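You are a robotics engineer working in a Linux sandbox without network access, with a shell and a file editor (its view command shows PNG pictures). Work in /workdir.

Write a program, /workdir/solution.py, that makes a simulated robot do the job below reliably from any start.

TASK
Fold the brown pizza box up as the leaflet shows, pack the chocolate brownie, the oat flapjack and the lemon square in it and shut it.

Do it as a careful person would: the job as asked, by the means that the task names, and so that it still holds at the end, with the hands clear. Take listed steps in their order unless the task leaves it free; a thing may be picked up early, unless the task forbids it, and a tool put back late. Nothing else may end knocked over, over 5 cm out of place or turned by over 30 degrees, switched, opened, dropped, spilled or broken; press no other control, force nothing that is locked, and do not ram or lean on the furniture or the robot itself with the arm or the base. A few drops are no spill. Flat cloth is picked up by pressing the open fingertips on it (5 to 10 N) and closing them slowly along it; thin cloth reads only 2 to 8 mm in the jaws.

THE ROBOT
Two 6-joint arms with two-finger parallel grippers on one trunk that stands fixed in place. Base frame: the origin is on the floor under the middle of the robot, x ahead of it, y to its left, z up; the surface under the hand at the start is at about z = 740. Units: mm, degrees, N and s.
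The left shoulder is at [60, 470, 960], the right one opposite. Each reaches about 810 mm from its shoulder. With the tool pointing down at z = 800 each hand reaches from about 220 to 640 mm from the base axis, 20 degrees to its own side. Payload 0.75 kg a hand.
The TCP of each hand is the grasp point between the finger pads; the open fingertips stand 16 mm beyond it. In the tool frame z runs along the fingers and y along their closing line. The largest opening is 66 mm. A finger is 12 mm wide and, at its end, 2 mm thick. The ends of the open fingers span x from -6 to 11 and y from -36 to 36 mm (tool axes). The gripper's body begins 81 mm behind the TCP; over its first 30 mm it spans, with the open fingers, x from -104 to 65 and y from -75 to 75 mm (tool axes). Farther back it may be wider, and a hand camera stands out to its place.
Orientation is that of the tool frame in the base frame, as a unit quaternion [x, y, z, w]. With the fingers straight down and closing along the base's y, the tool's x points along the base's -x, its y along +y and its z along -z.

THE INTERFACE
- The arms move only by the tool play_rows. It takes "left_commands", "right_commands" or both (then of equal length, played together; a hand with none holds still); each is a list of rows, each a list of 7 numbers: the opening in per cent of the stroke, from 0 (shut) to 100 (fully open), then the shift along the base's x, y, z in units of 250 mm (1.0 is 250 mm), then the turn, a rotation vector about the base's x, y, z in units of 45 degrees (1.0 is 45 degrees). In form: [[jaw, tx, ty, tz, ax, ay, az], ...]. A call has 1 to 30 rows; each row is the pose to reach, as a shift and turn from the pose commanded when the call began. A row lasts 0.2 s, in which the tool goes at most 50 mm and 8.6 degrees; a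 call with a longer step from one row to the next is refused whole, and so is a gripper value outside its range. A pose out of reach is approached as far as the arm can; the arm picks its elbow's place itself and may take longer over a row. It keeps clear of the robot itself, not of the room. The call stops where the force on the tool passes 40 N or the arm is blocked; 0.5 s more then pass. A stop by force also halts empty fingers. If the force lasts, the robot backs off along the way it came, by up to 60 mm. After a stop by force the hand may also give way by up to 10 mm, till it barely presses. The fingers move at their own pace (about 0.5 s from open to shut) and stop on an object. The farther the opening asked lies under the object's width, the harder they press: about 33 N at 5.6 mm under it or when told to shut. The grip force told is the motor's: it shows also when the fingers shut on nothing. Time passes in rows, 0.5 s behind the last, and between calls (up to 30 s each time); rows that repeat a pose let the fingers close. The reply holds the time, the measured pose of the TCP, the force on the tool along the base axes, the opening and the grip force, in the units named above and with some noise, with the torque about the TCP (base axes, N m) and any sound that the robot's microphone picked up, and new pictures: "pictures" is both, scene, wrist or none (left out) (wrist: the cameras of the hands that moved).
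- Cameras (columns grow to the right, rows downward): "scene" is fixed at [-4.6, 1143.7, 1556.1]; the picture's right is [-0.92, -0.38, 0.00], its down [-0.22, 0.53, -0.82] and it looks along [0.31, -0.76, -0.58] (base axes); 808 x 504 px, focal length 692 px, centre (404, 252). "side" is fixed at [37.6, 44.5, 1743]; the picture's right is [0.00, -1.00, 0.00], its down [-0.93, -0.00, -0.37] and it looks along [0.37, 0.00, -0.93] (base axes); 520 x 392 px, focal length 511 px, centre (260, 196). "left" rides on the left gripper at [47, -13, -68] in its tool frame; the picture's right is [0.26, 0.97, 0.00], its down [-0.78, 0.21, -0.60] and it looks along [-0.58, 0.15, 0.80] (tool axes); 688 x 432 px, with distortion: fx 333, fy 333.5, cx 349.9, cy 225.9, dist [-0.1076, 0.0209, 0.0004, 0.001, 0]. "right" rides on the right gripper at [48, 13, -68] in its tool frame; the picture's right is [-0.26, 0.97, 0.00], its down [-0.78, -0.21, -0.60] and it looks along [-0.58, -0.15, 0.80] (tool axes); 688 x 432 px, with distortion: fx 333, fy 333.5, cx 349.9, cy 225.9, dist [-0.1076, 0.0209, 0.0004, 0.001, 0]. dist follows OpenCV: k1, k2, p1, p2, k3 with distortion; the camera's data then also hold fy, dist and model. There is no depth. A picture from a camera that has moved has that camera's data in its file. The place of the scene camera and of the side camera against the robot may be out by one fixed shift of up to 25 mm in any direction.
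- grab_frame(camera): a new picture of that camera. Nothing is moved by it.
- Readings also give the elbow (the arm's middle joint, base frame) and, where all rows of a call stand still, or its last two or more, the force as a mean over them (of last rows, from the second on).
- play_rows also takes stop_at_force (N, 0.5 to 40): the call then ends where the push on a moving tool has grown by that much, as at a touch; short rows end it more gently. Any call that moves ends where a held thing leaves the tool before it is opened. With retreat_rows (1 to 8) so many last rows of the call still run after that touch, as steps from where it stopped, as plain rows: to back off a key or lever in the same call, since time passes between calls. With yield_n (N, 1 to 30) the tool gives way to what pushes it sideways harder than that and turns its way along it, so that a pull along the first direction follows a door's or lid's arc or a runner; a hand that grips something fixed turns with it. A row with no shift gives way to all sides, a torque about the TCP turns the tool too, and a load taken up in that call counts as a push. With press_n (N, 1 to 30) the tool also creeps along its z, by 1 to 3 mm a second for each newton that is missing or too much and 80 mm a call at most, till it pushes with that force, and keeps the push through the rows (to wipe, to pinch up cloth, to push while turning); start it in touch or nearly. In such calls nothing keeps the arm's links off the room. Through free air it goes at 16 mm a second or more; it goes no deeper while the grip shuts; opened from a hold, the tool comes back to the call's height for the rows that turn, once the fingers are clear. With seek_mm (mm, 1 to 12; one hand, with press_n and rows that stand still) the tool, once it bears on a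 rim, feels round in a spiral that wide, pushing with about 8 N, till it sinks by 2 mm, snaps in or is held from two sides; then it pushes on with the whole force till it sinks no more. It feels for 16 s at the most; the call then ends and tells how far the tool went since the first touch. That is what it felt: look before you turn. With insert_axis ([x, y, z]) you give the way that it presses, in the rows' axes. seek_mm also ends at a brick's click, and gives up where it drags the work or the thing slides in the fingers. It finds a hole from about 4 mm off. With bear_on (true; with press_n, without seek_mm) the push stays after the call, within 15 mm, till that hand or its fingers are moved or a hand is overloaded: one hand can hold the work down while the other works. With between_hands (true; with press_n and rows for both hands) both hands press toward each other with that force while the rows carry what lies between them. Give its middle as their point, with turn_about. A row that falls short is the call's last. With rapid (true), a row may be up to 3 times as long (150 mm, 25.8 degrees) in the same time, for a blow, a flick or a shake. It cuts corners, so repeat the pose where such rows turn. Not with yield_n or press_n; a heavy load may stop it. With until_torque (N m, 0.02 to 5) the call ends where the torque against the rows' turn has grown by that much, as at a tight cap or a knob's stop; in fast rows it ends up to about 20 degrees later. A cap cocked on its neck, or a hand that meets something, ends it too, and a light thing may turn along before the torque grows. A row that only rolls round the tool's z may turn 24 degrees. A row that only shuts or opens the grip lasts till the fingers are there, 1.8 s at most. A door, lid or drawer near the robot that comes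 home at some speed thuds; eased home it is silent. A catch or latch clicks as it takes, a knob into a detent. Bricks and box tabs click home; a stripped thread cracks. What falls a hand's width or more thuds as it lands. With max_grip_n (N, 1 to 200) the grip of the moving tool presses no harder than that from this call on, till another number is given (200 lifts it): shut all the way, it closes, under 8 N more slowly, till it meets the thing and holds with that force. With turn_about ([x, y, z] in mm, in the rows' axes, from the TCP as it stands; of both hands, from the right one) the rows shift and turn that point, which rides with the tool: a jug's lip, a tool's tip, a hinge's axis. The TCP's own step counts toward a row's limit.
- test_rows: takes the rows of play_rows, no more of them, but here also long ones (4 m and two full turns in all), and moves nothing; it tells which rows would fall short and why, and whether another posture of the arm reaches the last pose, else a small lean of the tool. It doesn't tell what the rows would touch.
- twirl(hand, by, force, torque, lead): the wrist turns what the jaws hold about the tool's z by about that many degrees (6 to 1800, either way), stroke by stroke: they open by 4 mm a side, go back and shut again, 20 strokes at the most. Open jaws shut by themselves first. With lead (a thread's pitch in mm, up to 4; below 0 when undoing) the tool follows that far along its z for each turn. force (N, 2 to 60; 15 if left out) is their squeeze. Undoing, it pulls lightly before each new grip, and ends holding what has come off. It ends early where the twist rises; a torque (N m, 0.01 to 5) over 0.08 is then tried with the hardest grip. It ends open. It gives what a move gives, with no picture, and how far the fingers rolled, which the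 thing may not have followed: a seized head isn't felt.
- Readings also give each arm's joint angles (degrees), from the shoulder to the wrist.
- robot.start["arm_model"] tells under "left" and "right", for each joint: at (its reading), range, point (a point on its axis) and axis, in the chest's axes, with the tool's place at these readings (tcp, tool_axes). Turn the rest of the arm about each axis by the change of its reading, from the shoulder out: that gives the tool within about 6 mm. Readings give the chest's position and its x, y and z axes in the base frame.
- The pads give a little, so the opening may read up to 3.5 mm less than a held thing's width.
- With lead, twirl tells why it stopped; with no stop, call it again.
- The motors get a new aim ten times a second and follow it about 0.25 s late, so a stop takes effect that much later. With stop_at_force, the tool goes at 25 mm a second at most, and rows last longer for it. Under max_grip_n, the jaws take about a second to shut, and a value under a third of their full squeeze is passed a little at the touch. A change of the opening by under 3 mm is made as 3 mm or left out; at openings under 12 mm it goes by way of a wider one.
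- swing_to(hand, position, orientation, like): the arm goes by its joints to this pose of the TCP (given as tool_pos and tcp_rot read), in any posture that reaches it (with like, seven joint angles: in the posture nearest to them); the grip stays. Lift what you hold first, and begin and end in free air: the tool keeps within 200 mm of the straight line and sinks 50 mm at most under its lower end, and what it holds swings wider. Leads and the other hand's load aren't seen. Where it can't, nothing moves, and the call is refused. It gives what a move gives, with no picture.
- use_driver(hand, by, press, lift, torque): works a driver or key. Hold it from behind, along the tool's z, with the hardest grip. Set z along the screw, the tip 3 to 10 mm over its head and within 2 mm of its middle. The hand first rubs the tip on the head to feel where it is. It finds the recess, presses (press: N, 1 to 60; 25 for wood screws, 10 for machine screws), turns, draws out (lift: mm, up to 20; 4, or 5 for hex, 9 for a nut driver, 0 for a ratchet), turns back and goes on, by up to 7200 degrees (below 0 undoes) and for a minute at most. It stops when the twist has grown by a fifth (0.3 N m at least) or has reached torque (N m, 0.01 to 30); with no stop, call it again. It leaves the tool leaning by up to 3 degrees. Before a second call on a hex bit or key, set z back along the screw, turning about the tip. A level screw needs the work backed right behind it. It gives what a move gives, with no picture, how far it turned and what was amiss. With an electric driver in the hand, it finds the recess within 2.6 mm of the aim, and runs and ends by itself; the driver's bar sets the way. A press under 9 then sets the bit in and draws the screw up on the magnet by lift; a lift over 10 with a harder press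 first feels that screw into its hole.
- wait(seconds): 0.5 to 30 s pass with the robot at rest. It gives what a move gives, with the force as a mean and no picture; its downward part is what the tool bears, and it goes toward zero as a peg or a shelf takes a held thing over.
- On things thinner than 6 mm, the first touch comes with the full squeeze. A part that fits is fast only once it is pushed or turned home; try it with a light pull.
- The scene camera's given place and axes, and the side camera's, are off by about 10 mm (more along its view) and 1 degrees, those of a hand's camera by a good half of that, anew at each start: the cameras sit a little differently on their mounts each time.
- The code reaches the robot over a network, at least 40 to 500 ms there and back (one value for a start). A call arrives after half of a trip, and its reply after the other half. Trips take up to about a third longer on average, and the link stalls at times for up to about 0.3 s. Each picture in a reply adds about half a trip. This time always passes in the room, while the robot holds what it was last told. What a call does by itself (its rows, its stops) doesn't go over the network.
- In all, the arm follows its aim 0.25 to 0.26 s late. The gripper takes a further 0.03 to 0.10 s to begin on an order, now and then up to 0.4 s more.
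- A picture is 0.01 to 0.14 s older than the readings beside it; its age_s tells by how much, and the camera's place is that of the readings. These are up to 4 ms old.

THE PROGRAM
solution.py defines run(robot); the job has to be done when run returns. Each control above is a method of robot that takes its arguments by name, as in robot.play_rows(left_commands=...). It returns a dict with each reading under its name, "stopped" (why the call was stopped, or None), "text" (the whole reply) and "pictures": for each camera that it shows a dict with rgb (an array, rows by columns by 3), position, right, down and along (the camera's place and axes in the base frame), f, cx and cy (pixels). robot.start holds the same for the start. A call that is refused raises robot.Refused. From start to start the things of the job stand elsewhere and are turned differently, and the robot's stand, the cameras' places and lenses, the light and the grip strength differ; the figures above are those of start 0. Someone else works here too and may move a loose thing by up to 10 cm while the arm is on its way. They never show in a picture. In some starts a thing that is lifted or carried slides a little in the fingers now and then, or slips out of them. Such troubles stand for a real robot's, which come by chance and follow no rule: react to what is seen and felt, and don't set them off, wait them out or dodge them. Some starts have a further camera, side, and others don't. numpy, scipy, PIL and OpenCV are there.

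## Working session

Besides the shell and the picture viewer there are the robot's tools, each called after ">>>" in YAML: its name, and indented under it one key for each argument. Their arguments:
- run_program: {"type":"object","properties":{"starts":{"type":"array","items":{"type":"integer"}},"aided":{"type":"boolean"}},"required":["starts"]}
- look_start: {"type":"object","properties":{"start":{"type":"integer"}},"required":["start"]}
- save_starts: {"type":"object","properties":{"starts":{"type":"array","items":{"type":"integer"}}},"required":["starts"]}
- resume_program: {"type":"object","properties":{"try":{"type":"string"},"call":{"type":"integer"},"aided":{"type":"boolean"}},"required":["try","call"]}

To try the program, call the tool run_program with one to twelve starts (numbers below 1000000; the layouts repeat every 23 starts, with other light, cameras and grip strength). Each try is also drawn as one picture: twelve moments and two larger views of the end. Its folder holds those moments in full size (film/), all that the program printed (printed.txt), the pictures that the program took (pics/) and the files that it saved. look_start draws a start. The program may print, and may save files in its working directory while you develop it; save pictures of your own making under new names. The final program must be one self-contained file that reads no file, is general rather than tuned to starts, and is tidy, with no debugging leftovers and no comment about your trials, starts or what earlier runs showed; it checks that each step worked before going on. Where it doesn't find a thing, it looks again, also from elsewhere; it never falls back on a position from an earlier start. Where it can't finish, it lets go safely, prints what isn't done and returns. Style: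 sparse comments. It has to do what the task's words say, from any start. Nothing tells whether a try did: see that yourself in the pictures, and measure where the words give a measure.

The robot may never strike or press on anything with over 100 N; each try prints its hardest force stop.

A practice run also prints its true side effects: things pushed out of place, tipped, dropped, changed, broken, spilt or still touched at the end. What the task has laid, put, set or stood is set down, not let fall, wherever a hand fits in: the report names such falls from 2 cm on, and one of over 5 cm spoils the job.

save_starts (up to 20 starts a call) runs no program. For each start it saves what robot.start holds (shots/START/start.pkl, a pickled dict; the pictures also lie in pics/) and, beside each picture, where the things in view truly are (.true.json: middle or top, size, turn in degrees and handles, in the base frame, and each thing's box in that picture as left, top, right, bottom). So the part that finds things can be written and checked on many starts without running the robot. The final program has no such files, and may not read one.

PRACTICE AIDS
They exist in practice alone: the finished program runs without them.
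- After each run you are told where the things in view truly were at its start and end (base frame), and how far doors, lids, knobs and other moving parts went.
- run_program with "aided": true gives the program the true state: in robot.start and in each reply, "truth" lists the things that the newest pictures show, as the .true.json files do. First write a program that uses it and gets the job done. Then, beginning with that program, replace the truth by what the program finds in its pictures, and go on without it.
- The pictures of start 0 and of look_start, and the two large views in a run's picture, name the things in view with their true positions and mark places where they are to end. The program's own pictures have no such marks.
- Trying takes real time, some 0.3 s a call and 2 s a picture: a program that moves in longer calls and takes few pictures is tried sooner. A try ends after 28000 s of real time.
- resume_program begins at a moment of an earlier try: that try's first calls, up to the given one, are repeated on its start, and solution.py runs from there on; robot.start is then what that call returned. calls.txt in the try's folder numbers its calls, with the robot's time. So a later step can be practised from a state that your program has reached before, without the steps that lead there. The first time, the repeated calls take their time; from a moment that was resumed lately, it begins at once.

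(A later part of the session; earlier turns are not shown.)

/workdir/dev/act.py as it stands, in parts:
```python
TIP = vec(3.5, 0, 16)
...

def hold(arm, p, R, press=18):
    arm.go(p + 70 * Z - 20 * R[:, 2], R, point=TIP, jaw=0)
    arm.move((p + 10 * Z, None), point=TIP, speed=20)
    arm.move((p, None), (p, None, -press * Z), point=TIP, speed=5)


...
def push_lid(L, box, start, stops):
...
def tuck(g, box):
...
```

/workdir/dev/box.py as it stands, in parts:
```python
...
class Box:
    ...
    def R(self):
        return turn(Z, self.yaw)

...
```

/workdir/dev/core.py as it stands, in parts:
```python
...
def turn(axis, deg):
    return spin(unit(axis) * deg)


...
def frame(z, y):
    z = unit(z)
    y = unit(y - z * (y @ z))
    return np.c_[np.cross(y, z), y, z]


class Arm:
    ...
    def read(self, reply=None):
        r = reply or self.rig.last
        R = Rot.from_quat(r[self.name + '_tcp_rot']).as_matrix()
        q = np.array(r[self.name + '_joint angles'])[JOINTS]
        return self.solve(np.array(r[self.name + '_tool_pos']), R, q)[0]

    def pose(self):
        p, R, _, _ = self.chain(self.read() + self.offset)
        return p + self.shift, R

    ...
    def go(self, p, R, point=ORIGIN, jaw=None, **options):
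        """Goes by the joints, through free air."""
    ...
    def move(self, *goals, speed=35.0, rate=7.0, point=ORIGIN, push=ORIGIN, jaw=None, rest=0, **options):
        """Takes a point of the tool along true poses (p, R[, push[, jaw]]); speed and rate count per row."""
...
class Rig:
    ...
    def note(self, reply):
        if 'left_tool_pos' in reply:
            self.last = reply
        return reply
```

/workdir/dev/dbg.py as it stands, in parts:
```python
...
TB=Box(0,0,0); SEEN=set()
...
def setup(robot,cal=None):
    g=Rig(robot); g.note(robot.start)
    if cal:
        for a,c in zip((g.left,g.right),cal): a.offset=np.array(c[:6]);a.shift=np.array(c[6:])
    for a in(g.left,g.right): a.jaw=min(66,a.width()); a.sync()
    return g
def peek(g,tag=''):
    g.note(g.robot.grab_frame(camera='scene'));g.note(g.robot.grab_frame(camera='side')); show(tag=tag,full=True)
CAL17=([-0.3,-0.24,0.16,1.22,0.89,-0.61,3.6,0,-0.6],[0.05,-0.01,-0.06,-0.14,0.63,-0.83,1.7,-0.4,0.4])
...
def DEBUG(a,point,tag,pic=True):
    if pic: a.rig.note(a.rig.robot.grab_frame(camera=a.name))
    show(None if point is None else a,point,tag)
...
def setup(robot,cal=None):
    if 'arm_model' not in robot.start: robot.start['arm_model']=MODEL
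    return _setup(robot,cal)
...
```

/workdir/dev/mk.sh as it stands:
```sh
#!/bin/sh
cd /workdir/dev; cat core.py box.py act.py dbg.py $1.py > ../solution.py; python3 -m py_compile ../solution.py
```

```bash
cd /workdir/dev; for f in e13 e19 e20 e23 e24 e25 e26 e29 e30; do echo "--- $f"; cat $f.py; done; cat ../tmp/q.py; tail -50 ../runs/065_start17/printed.txt
```

```text
--- e13
@guard
def run(robot):
    g=setup(robot,CAL17); L,R=g.left,g.right
    p=TB(0,60,3); R0=TB.R@DOWN; F=-14*Z
    L.go(p+60*Z,R0,point=TIP,jaw=66); L.move((p+10*Z,None),point=TIP,speed=15); L.move((p,None),(p,None,F),point=TIP,speed=4)
    p=p+vec(-110,180,0); L.move((p,None),point=TIP,speed=10,push=F)
    L.move((p,None),(p+80*Z,None),point=TIP,pictures='wrist');show(L,TIP)
    for n in('left side','right side'):
        c=Crease(L,TB,n,(0,40,-40),48); c.lift(); c.bend(44); c.leave()
    peek(g)
    slide(L,TB,380,140,0); peek(g)
    hold(R,TB(50,-165,3),TB.R@rx(35)@frame(-Z,Y)); DEBUG(R,TIP,'hold')
    fold_ear(L,TB,-1,-1);fold_ear(L,TB,-1,1);fold_ear(L,TB,1,1)
    unhold(R,40); hold(R,TB(-50,-165,3),TB.R@rx(35)@frame(-Z,Y)); fold_ear(L,TB,1,-1)
    unhold(R); R.go(vec(330,-200,950),DOWN); peek(g)
    c=Crease(L,TB,'top',(0,),54); c.lift(); c.release(0,10); DEBUG(L,None,'rest')
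    c.sweep(24,40,40,22); c.leave(); peek(g)
--- e19
@guard
def run(robot):
    g=setup(robot,CAL17); L,R=g.left,g.right; peek(g)
    for n in('left side','right side'):
        c=Crease(L,TB,n,(0,40,-40),48); c.sweep(42,68,38,22,press=18,dwell=30); c.leave(); DEBUG(L,None,'rest')
    peek(g)
--- e20
def place(L,x,y,yaw,tol=15):
    peek(L.rig)
    if np.hypot(TB.x-x,TB.y-y)>tol or abs(TB.yaw-yaw)>tol/3: slide(L,TB,x,y,yaw); peek(L.rig)
@guard
def run(robot):
    g=setup(robot,CAL17); L,R=g.left,g.right
    for sx,sy in((-1,-1),(-1,1),(1,1),(1,-1)):
        place(L,380,200,0,25); fold_ear(L,TB,sx,sy)
    place(L,380,200,0,25)
    c=Crease(L,TB,'top',(0,),54); c.lift(3); c.leave()
    place(L,370,130,0,5)
    hold(L,TB(20,48,3),TB.R@turn(X,-30)@frame(-Z,Y),20); DEBUG(L,TIP,'hold')
    R.go(*front_pose(TB,-150,70,44,0)[:2],jaw=0)
    R.move(front_pose(TB,-112,8,40,0,x=-5),speed=12,max_grip_n=200)
    play_front(R,TB,[[(-85,8,40,0),(-68,28,40,0)],[(-45,55,40,15),(-15,70,40,35)],[(5,74,40,50)],[(18,70,38,50,1,1)],[(28,66,35,50,2,2)],[(38,56,25,43,2,3)],[(39,44,15,41,2,3)],[(32,30,5,33,1,3)]],x=-5)
    peek(g)
--- e23
@guard
def run(robot):
    g=setup(robot,CAL17); L,R=g.left,g.right; peek(g)
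    c=Crease(L,TB,'top',(0,),54); c.lift(); c.bend(10); c.leave(); peek(g)
    place(L,370,110,0,5)
--- e24
@guard
def run(robot):
    g=setup(robot,CAL17); L,R=g.left,g.right; peek(g)
    roll(g,TB); peek(g)
--- e25
@guard
def run(robot):
    g=setup(robot,CAL17); L,R=g.left,g.right; peek(g)
    Q=TB.R@frame(-Z,X)
    if L.ease([(TB(0,-84,60),Q)])<0: Q=TB.R@frame(-Z,-X)
    p=TB(0,-84,53)
    L.go(p+50*Z,Q,point=TIP,jaw=0); L.move((p+5*Z,None),point=TIP,speed=10)
    for f in(5,10,15,20,25):
        r=L.move((p,None),point=TIP,push=-f*Z,speed=3,rest=2); DEBUG(L,TIP,f'press {f}'); print(TB.angle['top'],TB.angle['inner'],TB.angle['left side'])
        if 'click' in r['text']: print(r['text'])
    unhold(L,60); DEBUG(L,TIP,'up'); peek(g)
--- e26
@guard
def run(robot):
    g=setup(robot,CAL17); L,R=g.left,g.right; peek(g)
    Q=TB.R@frame(-Z,Y)
    p=TB(0,-85.5,16)
    L.go(p+70*Z,Q,point=TIP,jaw=30); L.move((p,None),point=TIP,speed=10); DEBUG(L,TIP,'down')
    for grip,f in((12,0),(12,8),(12,16),(20,16),(20,24),(8,10),(200,5)):
        r=L.move((L.at(TIP),None),point=TIP,push=-f*Z,speed=3,rest=3,jaw=0,max_grip_n=grip); DEBUG(L,TIP,f'grip {grip} press {f}'); print(TB.angle['top'],TB.angle['inner'],TB.angle['front'])
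    L.move((L.at(TIP),None),point=TIP,jaw=30,rest=2); DEBUG(L,TIP,'open')
    unhold(L,90); DEBUG(L,TIP,'up'); peek(g)
--- e29
def stroke(c,grip,rate,press=20,step=3.0,d=18,pre=1.2,push=0):
    L=c.arm; F=-press*Z; n=c.name
    c.land(d,press,step)
    L.move((L.aim()[0]+3.5*c.inward,None),push=F,jaw=0,max_grip_n=8,rest=2); w=L.width()
    a0=next(a for a in np.arange(-8,8,.02) if (c.tilt(a)[:,2]@c.inward)<(L.aim()[1][:,2]@c.inward))
    h=c.heel(w); out=f"{n} g{grip} r{rate} a0 {a0:.1f}: {w:.0f}/{L.squeeze():.0f} z{L.at(h)[2]-740:.1f},{L.at(h*(1,-1,1))[2]-740:.1f} F{L.rig.last['left_force'][2]:.0f}"
    p=c.foot(); F=F+push*c.inward
    L.move((p-c.tilt(a0+pre)@h,c.tilt(a0+pre)),push=F); 
    out+=f" | {L.width():.1f}/{L.squeeze():.0f} z{L.at(h)[2]-740:.1f},{L.at(h*(1,-1,1))[2]-740:.1f}"
    L.grip(0,rows=1,max_grip_n=grip)
    out+=f" | {L.width():.1f}/{L.squeeze():.0f} F{L.rig.last['left_force'][2]:.0f}"
    w=L.width(); p=c.foot()
    L.move(*[(p-c.tilt(a)@c.heel(w-5*(a/40)**2),c.tilt(a)) for a in np.arange(a0+pre+rate,36,rate)],push=F,pictures='wrist')
    out+=f" > {L.width():.0f}/{L.squeeze():.0f} F{L.rig.last['left_force'][2]:.0f} ang {TB.angle[n]:.0f}"
    print(out); c.release(36,press); DEBUG(L,None,'rest')
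@guard
def run(robot):
    g=setup(robot,CAL17); L,R=g.left,g.right; peek(g)
    for n,places in(('left wing',(30,)),('right wing',(10,)),('flap',(0,))):
      c=Crease(L,TB,n,places,39)
      for grip,rate in((17,4),(20,6),(14,6)):
        stroke(c,grip,rate)
        if TB.angle[n]>4: break
      c.leave()
    show(full=True)
--- e30
@guard
def run(robot):
    g=setup(robot,CAL17); L,R=g.left,g.right; peek(g)
    for n,places,end in(('left wing',(10,30,-10),(28,16)),('right wing',(10,30,-10),(28,16)),('flap',(0,20,-20),(24,14))):
        c=Crease(L,TB,n,places,39); c.lift(strokes=1); c.bend(44); DEBUG(L,None,'bent'); c.sweep(42,68,38,22,press=18,end=end,dwell=30); c.leave(); DEBUG(L,None,'rest')
    peek(g)
import pickle,sys,numpy as np
np.set_printoptions(suppress=True,precision=1,linewidth=200)
L=pickle.load(open(f'runs/{sys.argv[1]}/log.pkl','rb'))
for i in range(int(sys.argv[2]),min(len(L),int(sys.argv[3]))):
    r=L[i]
    if 'left_tool_pos' in r: print(i,'L',np.array(r['left_tool_pos']),np.array(r['left_force']),r['left_wrist_torque'],'R',np.array(r['right_tool_pos']),np.array(r['right_force']),r['right_wrist_torque'],r.get('stopped'))
4  box 432,96,9 LS=90 RS=90 FW=89 WT=93 IW=86 LW=92 RW=96 LBE=90 RBE=90
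10 hold r[-12 -28   4] F[ 0  2 22] w0/24 box 433,98,-5 z2 t2 BW=-2 LID=-1
[np.float64(19.451798778852748), np.float64(33.53401683255056)]
15 lid l[-79 235  62] F[ 2  1 -5] w2/17 box 433,97,-5 z0 t1 BW=13 LID=6 FL=50
17 lid l[-80 195 119] F[-7  5 -1] w2/17 box 433,96,-5 BW=36 LID=12
19 lid l[-79 131 154] F[-7  8  3] w2/17 BW=62 LW=91
24 let go l[-81 204 176] F[ 0  0 -6] w24/0 box 433,95,-5 BW=24 LID=-1
28 push 100 l[  0  71 191] F[-8  4  1] w1/0 BW=90 LID=8
36  box 433,95,-5 LS=90 RS=90 FW=89 WT=93 IW=86 BW=41 LID=-0 FL=50 LW=90 RW=96 LBE=90 RBE=90
40 hold r[  0 -85  51] F[ 0 -1 23] w0/26
44 push 152 l[  1 -44 122] F[-9  8  2] w1/0 WT=94 IW=85 BW=90 LID=62
47 alone l[  0  24 121] F[-6  5  1] w1/0 box 427,25,-5 z20 t14
50 on flap r[ -1 -67  96] F[2 0 3] w32/0 box 426,2,-5 z24 t15 FW=90 WT=80 IW=99 BW=89 LID=53
54 stop l[ 12 137  65] F[-18  19  29] w50/0 box 434,-5,-6 z22 t14 BW=14 LID=92 FL=116 LBE=98 RBE=94
57 tuck 70 70 f3.1 want [  0. -88.  87.] L [ 13. 138.  64.] r[  1 -70  86] F[ -3 -18  14] w33/4 box 435,-6,-6 z18 t12 WT=88 IW=91 BW=12 LBE=89 RBE=90
60 tuck 70 78 f6.9 want [  0. -85.  85.] L [ 12. 138.  64.] r[  1 -71  83] F[-11 -30  17] w33/4 box 437,-5,-6 z16 t11 WT=91 IW=88
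TROUBLE the right hand was stopped: stopped in row 2 (right hand): the force on the tool passed its limit at 40 N (the readings are from after the stop); the commanded pose is now the measured one
```

```bash
cd /workdir/dev; cat pnp0.py an3.py util.py mont.py; ls ../runs/065_start17 ../runs/065_start17/film
```

```text
from kin import *
from util import proj,truth,boxpose
from scipy.ndimage import map_coordinates
import sys
HALF=[(0,-190.8),(30,-190.8),(30,-193.7),(62,-193.7),(62,-190.8),(78,-190.8),(81,-144),(81,-137),(84.3,-137),(84.3,-89),(87,-86),(87,-145.5),(120,-145.5),(130,-127.5),(130,-85.7),(132,-85.7),(132,85.7),(130,85.7),(130,119.5),(120.3,140),(87,140),(87,86),(84,89),(84,137),(80,137),(80,141),(93,147.4),(106.2,160.8),(114.2,175),(119.2,185.5),(119.2,282),(80,297),(80,305),(74.3,305),(63,344),(0,344)]
def samples(half,step=5):
    P=[];N=[];I=[]
    for sg in(1,-1):
        for i,(a,b) in enumerate(zip(half,half[1:])):
            a=np.array(a,float);b=np.array(b,float);l=np.linalg.norm(b-a)
            if l<9: continue
            t=(b-a)/l
            for u in np.linspace(3,l-3,max(2,int(l/step))):
                p=a+t*u;P.append([sg*p[0],p[1],3]);N.append([sg*t[1],-t[0],0]);I.append((i,u/l))
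    return np.array(P),np.array(N),np.array(I)
def setcam(c,p,R): return dict(c,position=p,right=R[:,0],down=R[:,1],along=R[:,2])
def camR(c): return Rot.from_matrix(np.c_[c['right'],c['down'],c['along']]).as_matrix()
def fit(c,P,N,ranges=(45,45,30,20,12,8,5,3,3,3)):
    im=c['rgb'].astype(np.float32);H,W=im.shape[:2]
    f=im[...,0]-im[...,2]
    dark=cv2.dilate(cv2.erode((cv2.blur(im.max(2),(3,3))<75).astype(np.uint8),np.ones((5,5))),np.ones((13,13)))
    p=np.array(c['position']);R=camR(c);p0=p.copy();R0=R.copy()
    for rg in ranges:
        g=cv2.GaussianBlur(f,(0,0),max(.8,rg/15))
        k=setcam(c,p,R);uv=proj(k,P);T=np.cross([0,0,1],N);t=proj(k,P+T)-uv;n=np.c_[t[:,1],-t[:,0]];n/=np.linalg.norm(n,axis=1)[:,None]
        n*=np.sign(((proj(k,P+N)-uv)*n).sum(1))[:,None]
        Q=(P-p)@R
        ok=(uv[:,0]>4)&(uv[:,0]<W-4)&(uv[:,1]>4)&(uv[:,1]<H-4)&(Q[:,2]>20)&(np.hypot(Q[:,0],Q[:,1])<1.6*Q[:,2])
        s=np.arange(-rg-1,rg+1.1,.5);X=uv[:,None]+s[None,:,None]*n[:,None]-.5
        v=map_coordinates(g,[X[...,1],X[...,0]],order=1,mode='nearest');dk=map_coordinates(dark,[X[...,1],X[...,0]],order=0,cval=1)
        d=(v[:,:-4]-v[:,4:])*(1-dk[:,2:-2]);j=d.argmax(1);a=np.arange(len(j));jj=np.clip(j,1,d.shape[1]-2)
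        den=d[a,jj-1]-2*d[a,jj]+d[a,jj+1];off=s[2:-2][jj]+.25*(d[a,jj-1]-d[a,jj+1])/np.minimum(den,-1e-3)
        ok&=(d[a,j]>25/max(1,rg/12))&(j==jj)
        if ok.sum()<20: return None
        J=[]
        for e in np.eye(3): J.append(((proj(setcam(c,p+e*.1,R),P)-uv)*n).sum(1)*10)
        for e in np.eye(3): J.append(((proj(setcam(c,p,turn(e,.1)@R),P)-uv)*n).sum(1)*10)
        J=np.array(J).T[ok];r=off[ok];x=np.zeros(6);pri=np.diag([1/10]*3+[1/4]*3)*max(.3,rg/3);x0=np.r_[p-p0,np.degrees(rotvec(R@R0.T))]
        for it in range(8):
            w=1/(1+((r-J@x)/max(.5,rg/(1+it)/1.5))**2)
            Hs=J.T@(J*w[:,None])+pri@pri
            x=np.linalg.solve(Hs,J.T@(w*r)-pri@pri@x0)
        p=p+x[:3];R=Rot.from_rotvec(x[3:],degrees=True).as_matrix()@R
    e=r-J@x
    return dict(p=p,R=R,n=int((abs(e)<1).sum()),rms=np.median(abs(e)),H=Hs,ok=ok,e=e,uv=uv,scale=((proj(k,P+N)-uv)*n).sum(1)[ok])
if __name__=='__main__':
    P,N,I=samples(HALF);out={};acc=[]
    for st in(17,13,15):
        L=pickle.load(open(f'/workdir/runs/006_start{st}/log.pkl','rb'))
        x,y,a=boxpose(truth(st));B=turn([0,0,1],np.degrees(a));Pw=P@B.T+[x,y,740];Nw=N@B.T
        for r in L[1:148]:
            for h,c in r.get('pictures',{}).items():
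                f=fit(c,Pw,Nw)
                if f is None or f['n']<50 or f['rms']>.6: print(st,h,'fail',f and (f['n'],f['rms']));continue
                Rt=Rot.from_quat(r[h+'_tcp_rot']).as_matrix();R0=camR(c);dR=f['R']@R0.T
                tcp=f['p']+dR@(r[h+'_tool_pos']-c['position'])
                if st==17: print(st,h,f['n'],round(f['rms'],2),'dtcp',tcp-r[h+'_tool_pos'],'drot',np.degrees(rotvec(dR)),'tool',np.degrees(rotvec(dR))@Rt)
                out.setdefault((st,h),[]).append(dict(p=f['p'],R=f['R'],H=f['H'],r={k:v for k,v in r.items() if k not in('pictures','truth')},cp=c['position'],cR=R0,m=L[0]['arm_model'][h]))
                acc.append(np.c_[I[f['ok']],f['e']/f['scale']])
    pickle.dump(out,open('/workdir/tmp/pnp.pkl','wb'));acc=np.vstack(acc)
    np.set_printoptions(precision=2)
    for i in np.unique(acc[:,0]):
        a=acc[acc[:,0]==i];print(HALF[int(i)],HALF[int(i)+1],len(a),np.array([np.median(a[a[:,1]<.4,2]),np.median(a[a[:,1]>.6,2])]))
from kin import *
from scipy.optimize import least_squares
np.set_printoptions(precision=2)
D=pickle.load(open('/workdir/tmp/pnp.pkl','rb'))
for (st,h),V in D.items():
    K=Kin(V[0]['m'],np.array([0,0,960.]))
    for v in V:
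        r=v['r'];q=np.array(r[h+'_joint angles'])[J6];_,_,J,P=K.fk(q)
        p=np.array(r[h+'_tool_pos']);R=Rot.from_quat(r[h+'_tcp_rot']).as_matrix()
        Jc=np.r_[np.cross(J[3:].T,v['cp']-P).T*np.pi/180,J[3:]]
        M=np.zeros((6,6));M[:3,:3]=R;M[3:,3:]=R
        ms=[(.8,(P[1]+P[2])/2,1),(.55,(P[2]+P[4])/2,2),(.9,p-R@[15,0,125],5)]
        g=np.array([sum(-m*9.81e-3*np.cross(J[3:,j],c-P[j])[2] for m,c,k in ms if k>=j) for j in range(6)])
        qc,_=K.ik(r['cmd'][1],r['cmd'][2],q)
        v.update(y=np.r_[v['p']-v['cp'],np.degrees(rotvec(v['R']@v['cR'].T))],Jc=Jc,M=M,g=g,dq=qc-q,J=J)
        C=np.linalg.inv(v['H'])*.5**2+np.diag([.5]*3+[.08]*3)**2;v['W']=np.linalg.cholesky(np.linalg.inv(C)).T
        S=np.eye(6);d=p-v['cp'];S[:3,3:]=np.cross(np.eye(3),d).T*np.pi/180;v['S']=S
    for name in('off','off+g','off+g+sg'):
        def A(v):
            a=[v['Jc'],v['M'],np.eye(6)[:,:3]]
            if 'g' in name:a.append((v['Jc']*v['g'])[:,1:])
            if 'sg' in name:a.append((v['Jc']*np.tanh(v['g']/np.array([1,.3,.3,.05,.05,.02])))[:,3:])
            return np.hstack(a)
        As=[A(v) for v in V];n=As[0].shape[1];pri=np.r_[[1/1.5]*6,[1/4]*3,[1/.6]*3,[2]*3,[.3]*(n-15)]
        s=least_squares(lambda x:np.r_[np.concatenate([v['W']@(v['y']-a@x) for v,a in zip(V,As)]),pri*x],np.zeros(n),loss='cauchy',f_scale=2);x=s.x
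        E=np.array([v['S']@(v['y']-a@x) for v,a in zip(V,As)])
        print(st,h,len(V),name,'cost %.0f'%s.cost,'med',np.median(abs(E),0),'\n     ',x[:6],x[6:12],x[12:15],x[15:]) if name!='off' else print(st,h,name,'cost %.0f'%s.cost,np.median(abs(E),0))
import json,glob,numpy as np,pickle,cv2
np.set_printoptions(suppress=True,precision=2,linewidth=200)
def truth(i):
    th={}
    for f in glob.glob(f'/workdir/shots/{i}/pics/*.true.json'):
        for t in json.load(open(f))['things']: th[t['name'].replace('brown pizza ','').replace('box ','')]=t
    return th
LOC={'left back ear':(-108.2,112.5),'left front ear':(-108.2,-115),'right back ear':(108.2,112.5),'right front ear':(108.2,-115),'box':(0,0),'left side':(-108.2,0),'right side':(108.2,0),'back wall':(0,113.2),'front wall':(0,-113.2),'inner wall':(0,-167.6),'lid':(0,221.2),'wall top':(0,-140.7)}
def boxpose(th):
    A=np.array([LOC[n] for n in LOC if n in th]);B=np.array([th[n]['centre'][:2] for n in LOC if n in th])
    a=A-A.mean(0);b=B-B.mean(0)
    yaw=np.arctan2((a[:,0]*b[:,1]-a[:,1]*b[:,0]).sum(),(a*b).sum())
    R=np.array([[np.cos(yaw),-np.sin(yaw)],[np.sin(yaw),np.cos(yaw)]])
    return np.r_[B.mean(0)-R@A.mean(0),yaw]
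def start(i): return pickle.load(open(f'/workdir/shots/{i}/start.pkl','rb'))
def proj(c,P):
    Q=(P-c['position'])@np.c_[c['right'],c['down'],c['along']]
    x,y=Q[...,0]/Q[...,2],Q[...,1]/Q[...,2]
    if 'dist' in c:
        k1,k2,p1,p2,k3=c['dist']; r=x*x+y*y; g=1+k1*r+k2*r*r+k3*r**3
        x,y=x*g+2*p1*x*y+p2*(r+2*x*x),y*g+p1*(r+2*y*y)+2*p2*x*y
    return np.stack([c['f']*x+c['cx'],c.get('fy',c['f'])*y+c['cy']],-1)
import sys,cv2,numpy as np,glob
# usage: mont.py out cols width files...
out,cols,w=sys.argv[1],int(sys.argv[2]),int(sys.argv[3])
ims=[]
for f in sys.argv[4:]:
    crop=None
    if '@' in f: f,c=f.split('@'); crop=list(map(int,c.split(',')))
    im=cv2.imread(f)
    if im is None: continue
    if crop: im=im[crop[1]:crop[3],crop[0]:crop[2]]
    h=int(im.shape[0]*w/im.shape[1])
    im=cv2.resize(im,(w,h),interpolation=cv2.INTER_AREA if w<im.shape[1] else cv2.INTER_CUBIC)
    cv2.putText(im,f.split('/')[-1][:-4],(3,14),0,0.5,(0,255,255),1)
    ims.append(im)
rows=[]
for i in range(0,len(ims),cols):
    r=ims[i:i+cols]; H=max(x.shape[0] for x in r)
    r=[np.pad(x,((0,H-x.shape[0]),(0,0),(0,0))) for x in r]+[np.zeros((H,w,3),np.uint8)]*(cols-len(r))
    rows.append(np.hstack(r))
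cv2.imwrite(out,np.vstack(rows))
../runs/065_start17:
calls.txt
film
film.png
log.pkl
pics
printed.txt
solution.py

../runs/065_start17/film:
00_983s.png
01_983s.png
02_1037s.png
03_1037s.png
04_1038s.png
05_1038s.png
06_1098s.png
07_1098s.png
08_1127s.png
09_1127s.png
10_1167s.png
11_1167s.png
```

```bash
cd /workdir; ls runs/065_start17/pics | head -60; tail -30 runs/065_start17/calls.txt | cut -c1-150
```

```text
684_left.json
684_left.png
687_scene.json
687_scene.png
688_side.json
688_side.png
694_right.json
694_right.png
699_left.json
699_left.png
701_left.json
701_left.png
703_left.json
703_left.png
708_left.json
708_left.png
713_left.json
713_left.png
720_scene.json
720_scene.png
721_side.json
721_side.png
725_right.json
725_right.png
729_left.json
729_left.png
732_left.json
732_left.png
735_right.json
735_right.png
739_left.json
739_left.png
742_right.json
742_right.png
745_right.json
745_right.png
648 1126.0 s play_rows
649 1127.2 s play_rows
650 1127.3 s grab_frame
651 1127.4 s grab_frame
652 1130.5 s play_rows
653 1131.9 s play_rows
654 1134.3 s play_rows
655 1134.4 s grab_frame
656 1135.7 s play_rows
657 1137.9 s play_rows
658 1144.4 s play_rows
659 1144.5 s grab_frame
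660 1147.1 s play_rows
661 1148.1 s play_rows
662 1148.2 s grab_frame
663 1150.7 s play_rows
664 1153.5 s play_rows
665 1153.6 s grab_frame
666 1155.0 s play_rows
667 1157.8 s play_rows
668 1159.6 s play_rows
669 1159.7 s grab_frame
670 1160.9 s play_rows
671 1162.1 s play_rows
672 1162.2 s grab_frame
673 1163.3 s play_rows
674 1164.5 s play_rows
675 1164.5 s grab_frame
676 1165.7 s play_rows
677 1166.7 s play_rows
```

```bash
cd /workdir; P=runs/065_start17/pics; python3 dev/mont.py tmp/m.png 2 640 $P/725_right.png $P/735_right.png $P/720_scene.png $P/732_left.png
```

```text
(no output)
```

View /workdir/tmp/m.png

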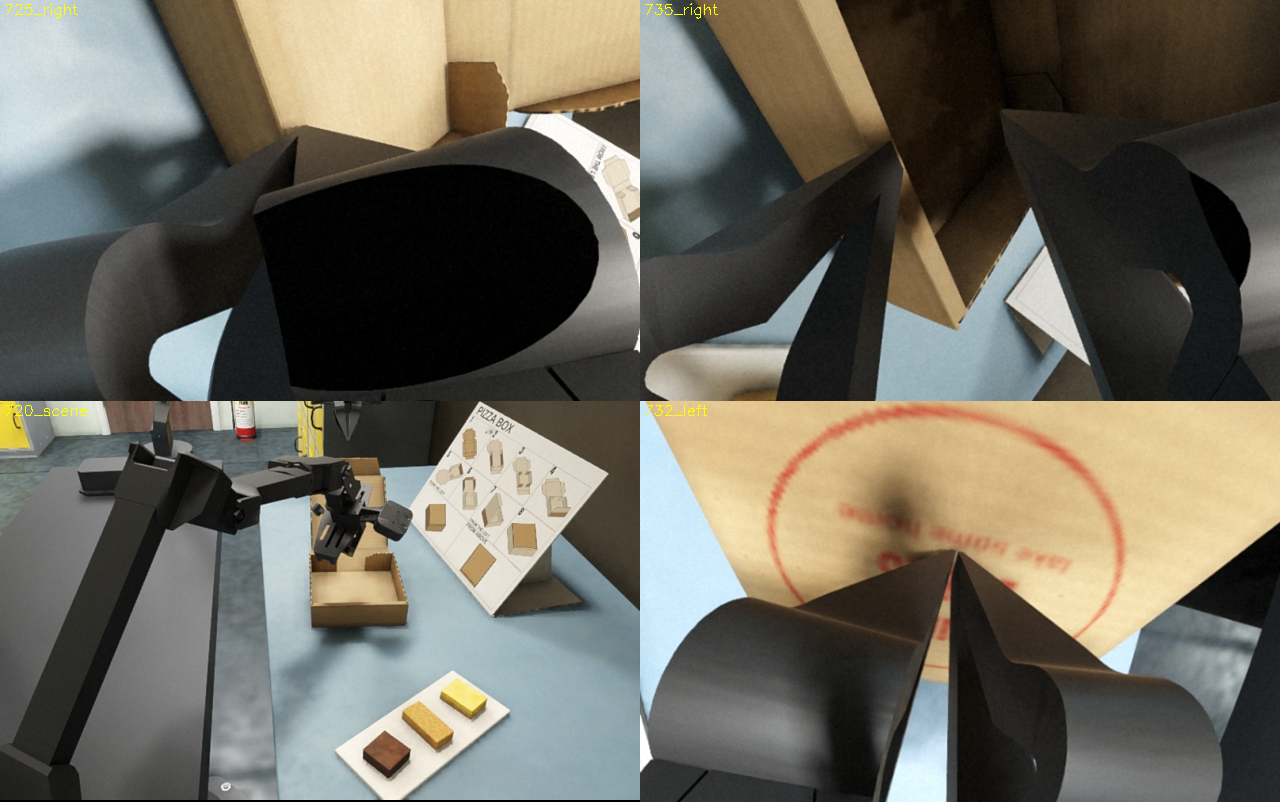

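```bash
cd /workdir; P=runs/065_start17/pics; ls runs/063_start17/pics | grep right.png; python3 dev/mont.py tmp/m.png 3 430 $P/694_right.png $P/725_right.png $P/742_right.png runs/063_start17/pics/*right.png;  python3 tmp/q.py 065_start17 36 50
```

```text
732_right.png
750_right.png
757_right.png
760_right.png
763_right.png
766_right.png
769_right.png
772_right.png
775_right.png
778_right.png
781_right.png
784_right.png
788_right.png
791_right.png
37 L [454.3 354.2 967.9] [ 1.9  0.3 -4.2] [-0.05, -0.14, 0.1] R [428.4 -16.2 883.5] [ 9.9  7.6 -3.3] [-0.07, 0.09, 0.17] None
38 L [454.4 354.2 968.2] [ 2.3 -0.2 -3.8] [-0.02, -0.11, 0.09] R [428.3  -3.3 811.3] [-6.3 -5.8  4.2] [0.0, 0.11, 0.2] None
39 L [454.6 354.2 968.7] [ 2.3  0.  -4.4] [-0.04, -0.07, 0.07] R [429.1  -1.1 801.7] [ 0.2 -1.2 23.3] [0.3, 0.26, 0.13] None
41 L [459.7 408.  971.6] [-8.8 -2.1 -1.3] [-0.02, -0.16, 0.17] R [429.   -1.1 801.2] [-0.5 -1.6 21.4] [0.3, 0.29, 0.22] None
42 L [453.4 372.8 844.8] [2.6 0.4 2.3] [-0.03, 0.17, -0.16] R [429.1  -1.  801.2] [-0.5 -1.  22.8] [0.29, 0.29, 0.24] None
43 L [429.8  59.9 873.2] [-8.5  8.5  1.5] [0.06, 0.25, -0.09] R [429.1  -0.8 801.1] [-0.1 -0.7 21.5] [0.3, 0.23, 0.17] None
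45 L [428.5  57.5 872.7] [-7.6  6.2  0.6] [-0.08, -0.05, 0.07] R [426.2 -12.1 807.5] [ 7.5  8.2 -7.3] [0.04, -0.19, -0.17] None
46 L [428.5  57.3 872.9] [-5.9  5.8  1.2] [-0.09, -0.06, 0.02] R [424.5 -57.1 840.9] [ 8.6  6.2 -6. ] [-0.02, -0.15, -0.1] None
48 L [430.4  58.2 872.8] [-5.2  5.5  0.8] [-0.09, -0.08, 0.05] R [425.3 -65.3 899.6] [-6.4 -6.5  1.3] [-0.14, 0.07, 0.21] None
49 L [430.5  58.  872.9] [-4.6  4.6  1.6] [-0.01, -0.01, 0.0] R [423.5 -65.1 857.8] [1.6 0.2 3.3] [0.0, 0.21, 0.23] None
```

View /workdir/tmp/m.png

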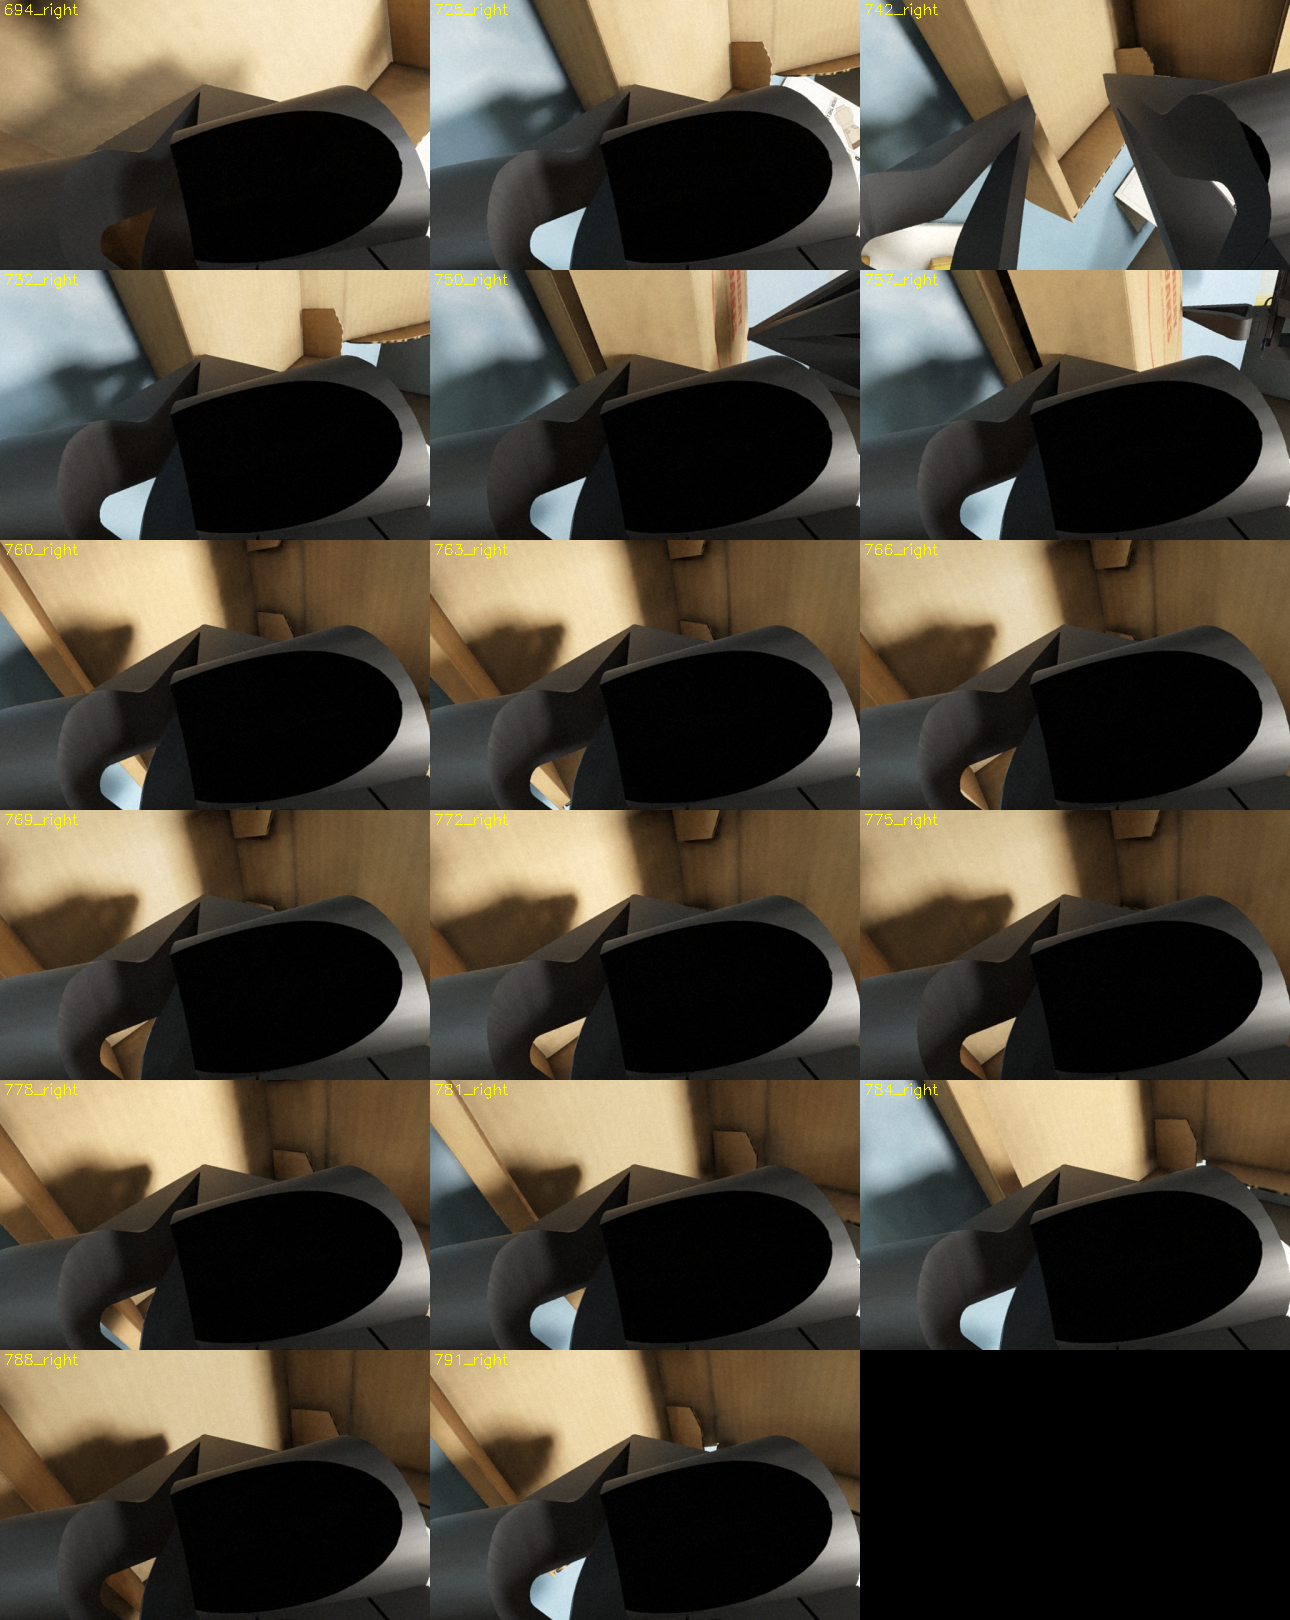

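```bash
cd /workdir; python3 - <<'E'
s=open('dev/act.py').read()
s=s.replace('''def hold(arm, p, R, press=18):
    arm.go(p + 70 * Z - 20 * R[:, 2], R, point=TIP, jaw=0)''','''def hold(arm, p, R, press=18, jaw=0):
    arm.go(p + 70 * Z - 20 * R[:, 2], R, point=TIP, jaw=jaw)''')
open('dev/act.py','w').write(s)
E
cat > dev/e37.py <<'E'
def snap():
    box=Box(TB.x,TB.y,TB.yaw); box.angle=dict(TB.angle); return box
@guard
def run(robot):
    g=setup(robot,CAL17); L,R=g.left,g.right
    peek(g); box=snap()
    hold(R, box(0, -83.5, 54), box.R @ turn(X, 44) @ frame(-Z, Y), 18, jaw=5); DEBUG(R,TIP,'hold')
    for i,side in enumerate(push_lid(L,box,box.angle['back']+box.angle['lid'],(152,))): pass
    p,Q=R.pose(); R.move((p,None),(p-15*Q[:,2],None),speed=5); R.move((p-60*Q[:,2]-15*TB.R@Y,None)); DEBUG(L,TIP,'alone')
    tuck(g,snap()); peek(g); g.note(robot.wait(seconds=30)); peek(g); g.note(robot.wait(seconds=30)); peek(g)
E
sh dev/mk.sh e37
```

```text
(no output)
```

>>> resume_program:
  try: "065_start17"
  call: 651
  aided: true

```text
start 17: the program ran to its end; ended at 1141 s after 11 calls; force stops 1, the hardest at 62 N; side effects: bake box roll is still touched; picture: runs/066_start17/film.png
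truly, at the start (base frame, mm): brown pizza box middle [465.0, 60.0, 741.0], turned -6.0 degrees; chocolate brownie middle [407.0, -283.0, 758.0], turned -52.0 degrees; brown pizza box inside top [465.0, 62.0, 743.0], turned -6.0 degrees; oat flapjack middle [476.0, -241.0, 757.0], turned -62.0 degrees; lemon square middle [544.0, -199.0, 757.0], turned -55.0 degrees; brown pizza box left side middle [357.0, 70.0, 741.0], turned to 0.0 degrees (shut 90.0, open 0.0); white serving board middle [476.0, -241.0, 744.0], turned -58.0 degrees; brown pizza box inner wall middle [449.0, -107.0, 741.0], turned to 0.0 degrees (shut 90.0, open 0.0); brown pizza box left back ear middle [368.0, 183.0, 741.0], turned to 0.0 degrees (shut 90.0, open 0.0); brown pizza box wall top middle [451.0, -80.0, 741.0], turned to -0.0 degrees (shut 90.0, open 0.0); brown pizza box left front ear middle [346.0, -44.0, 741.0], turned to -0.0 degrees (shut 90.0, open 0.0); brown pizza box front wall middle [454.0, -53.0, 741.0], turned to -0.0 degrees (shut 90.0, open 0.0); brown pizza box back wall middle [476.0, 173.0, 741.0], turned to -0.0 degrees (shut 90.0, open 0.0); brown pizza box left lid wing middle [389.0, 293.0, 741.0], turned to 0.0 degrees (shut 90.0, open 0.0); brown pizza box right front ear middle [561.0, -65.0, 741.0], turned to -0.0 degrees (shut 90.0, open 0.0); brown pizza box lid middle [486.0, 280.0, 741.0], turned to 0.0 degrees (shut 90.0, open 0.0)
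truly, at the end (base frame, mm): brown pizza box middle [433.0, 95.0, 741.0], turned -5.0 degrees; chocolate brownie middle [407.0, -283.0, 758.0], turned -52.0 degrees; brown pizza box inside top [433.0, 96.0, 743.0], turned -5.0 degrees; oat flapjack middle [476.0, -241.0, 757.0], turned -62.0 degrees; lemon square middle [544.0, -199.0, 757.0], turned -55.0 degrees; brown pizza box wall top middle [425.0, 9.0, 789.0], turned to 93.9 degrees (shut 90.0, open 0.0); brown pizza box front wall middle [425.0, 6.0, 766.0], turned to 90.0 degrees (shut 90.0, open 0.0); brown pizza box inner wall middle [425.0, 13.0, 765.0], turned to 85.2 degrees (shut 90.0, open 0.0); brown pizza box right side middle [517.0, 87.0, 766.0], turned to 89.7 degrees (shut 90.0, open 0.0); brown pizza box left side middle [349.0, 103.0, 766.0], turned to 89.7 degrees (shut 90.0, open 0.0); brown pizza box lid flap middle [457.0, 346.0, 902.0], turned to 49.6 degrees (shut 90.0, open 0.0); brown pizza box right back ear middle [498.0, 175.0, 766.0], turned to 89.8 degrees (shut 90.0, open 0.0); brown pizza box lid middle [451.0, 283.0, 828.0], turned to -0.1 degrees (shut 90.0, open 0.0); brown pizza box left back ear middle [384.0, 186.0, 766.0], turned to 89.5 degrees (shut 90.0, open 0.0); brown pizza box back wall middle [443.0, 202.0, 757.0], turned to 40.9 degrees (shut 90.0, open 0.0); brown pizza box left lid wing middle [371.0, 281.0, 844.0], turned to 90.1 degrees (shut 90.0, open 0.0)
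truly, parts that move: brown pizza box left side turns from 90 (shut) to 0 (open) degrees: 0 at the start, 0 to 89.7 on the way, 89.7 at the end; brown pizza box inner wall turns from 90 (shut) to 0 (open) degrees: 0 at the start, 0 to 87.5 on the way, 85.2 at the end; brown pizza box left back ear turns from 90 (shut) to 0 (open) degrees: 0 at the start, 0 to 90 on the way, 89.5 at the end; brown pizza box wall top turns from 90 (shut) to 0 (open) degrees: -0 at the start, -0 to 93.9 on the way, 93.9 at the end; brown pizza box left front ear turns from 90 (shut) to 0 (open) degrees: -0 at the start, -0 to -0 on the way, -0 at the end; brown pizza box front wall turns from 90 (shut) to 0 (open) degrees: -0 at the start, -0 to 90.5 on the way, 90 at the end; brown pizza box back wall turns from 90 (shut) to 0 (open) degrees: -0 at the start, -1.9 to 90.5 on the way, 40.9 at the end; brown pizza box left lid wing turns from 90 (shut) to 0 (open) degrees: 0 at the start, 0 to 91.6 on the way, 90.1 at the end
4  box 433,95,-5 LS=90 RS=90 FW=89 WT=93 IW=86 FL=50 LW=90 RW=96 LBE=90 RBE=90
8 hold r[  0 -83  53] F[-2 -3 21] w4/0
TROUBLE the left hand was stopped: stopped in row 7 (left hand): the force on the tool passed its limit at 62 N (the readings are from after the stop); the commanded pose is now the measured one
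```

```bash
cd /workdir; python3 tmp/q.py 066_start17 0 14; ls runs/066_start17/film; tail -12 runs/066_start17/calls.txt; python3 dev/mont.py tmp/m.png 2 500 runs/066_start17/film/1[01]*.png
```

```text
0 L [454.2 354.1 967.4] [ 1.6 -0.2 -4.3] [-0.01, -0.17, 0.15] R [415.2  64.6 863.5] [ 2.1  3.  -4.3] [0.19, 0.0, -0.01] None
1 L [451.5 354.3 968.2] [-8.5 -0.7 -0.7] [-0.02, -0.18, 0.18] R [415.3  64.6 863.9] [ 1.8  3.5 -5.9] [0.16, -0.05, 0.0] None
2 L [451.6 354.4 968.3] [-5.3 -0.4 -1.3] [-0.03, -0.13, 0.11] R [413.5  61.8 862.7] [-5.6 -7.2  0.8] [0.11, -0.06, 0.0] None
5 L [451.9 354.4 968.6] [-4.4 -0.2 -1.2] [-0.02, -0.09, 0.09] R [429.1 -13.8 885.1] [ 9.1  8.1 -3.9] [-0.07, 0.03, 0.1] None
6 L [452.  354.4 968.7] [-4.7 -0.3 -0.6] [-0.02, -0.07, 0.09] R [428.1  -0.6 813.3] [-6.3 -6.2  2.9] [-0.04, 0.07, 0.12] None
7 L [452.3 354.5 968.6] [-4.6 -0.2  0.2] [-0.04, -0.12, 0.09] R [429.2   0.9 803.4] [-2.3 -2.9 21.4] [0.34, 0.27, 0.13] None
9 L [460.3 459.4 828.8] [ 1.3 -0.3  3.3] [-0.22, 0.13, -0.07] R [429.2   1.  803.4] [-2.9 -3.1 22.9] [0.28, 0.21, 0.01] None
10 L [458.2 458.9 749.9] [-1.4 -0.4  4.3] [0.1, -0.13, 0.03] R [429.2   1.3 804. ] [ 0.5 -1.6  2.9] [0.04, 0.08, 0.08] stopped in row 7 (left hand): the force on the tool passed its limit at 62 N (the readings are from after the stop); the commanded pose is now the measured one
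11 L [458.3 458.9 750. ] [-1.9 -1.2  2.2] [-0.19, 0.09, 0.01] R [429.3   0.8 803.6] [ 3.9  4.8 14.1] [0.25, 0.35, 0.13] None
00_1037s.png
01_1037s.png
02_1093s.png
03_1093s.png
04_1093s.png
05_1093s.png
06_1129s.png
07_1129s.png
08_1129s.png
09_1129s.png
10_1141s.png
11_1141s.png
651 1127.4 s grab_frame
652 1128.3 s swing_to
653 1129.2 s swing_to
654 1129.2 s grab_frame
655 1129.4 s grab_frame
656 1132.4 s play_rows
657 1133.9 s play_rows
658 1136.3 s play_rows
659 1136.3 s grab_frame
660 1138.2 s play_rows
661 1140.2 s play_rows
662 1141.0 s play_rows
```

View /workdir/tmp/m.png

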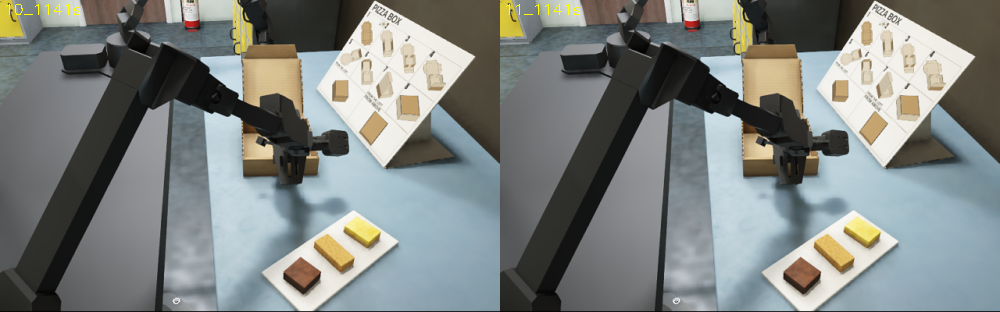

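```bash
cd /workdir; sed -i "s/peek(g); box=snap()/peek(g); TB.angle['back']=41; box=snap()/" dev/e37.py; sh dev/mk.sh e37
```

```text
(no output)
```

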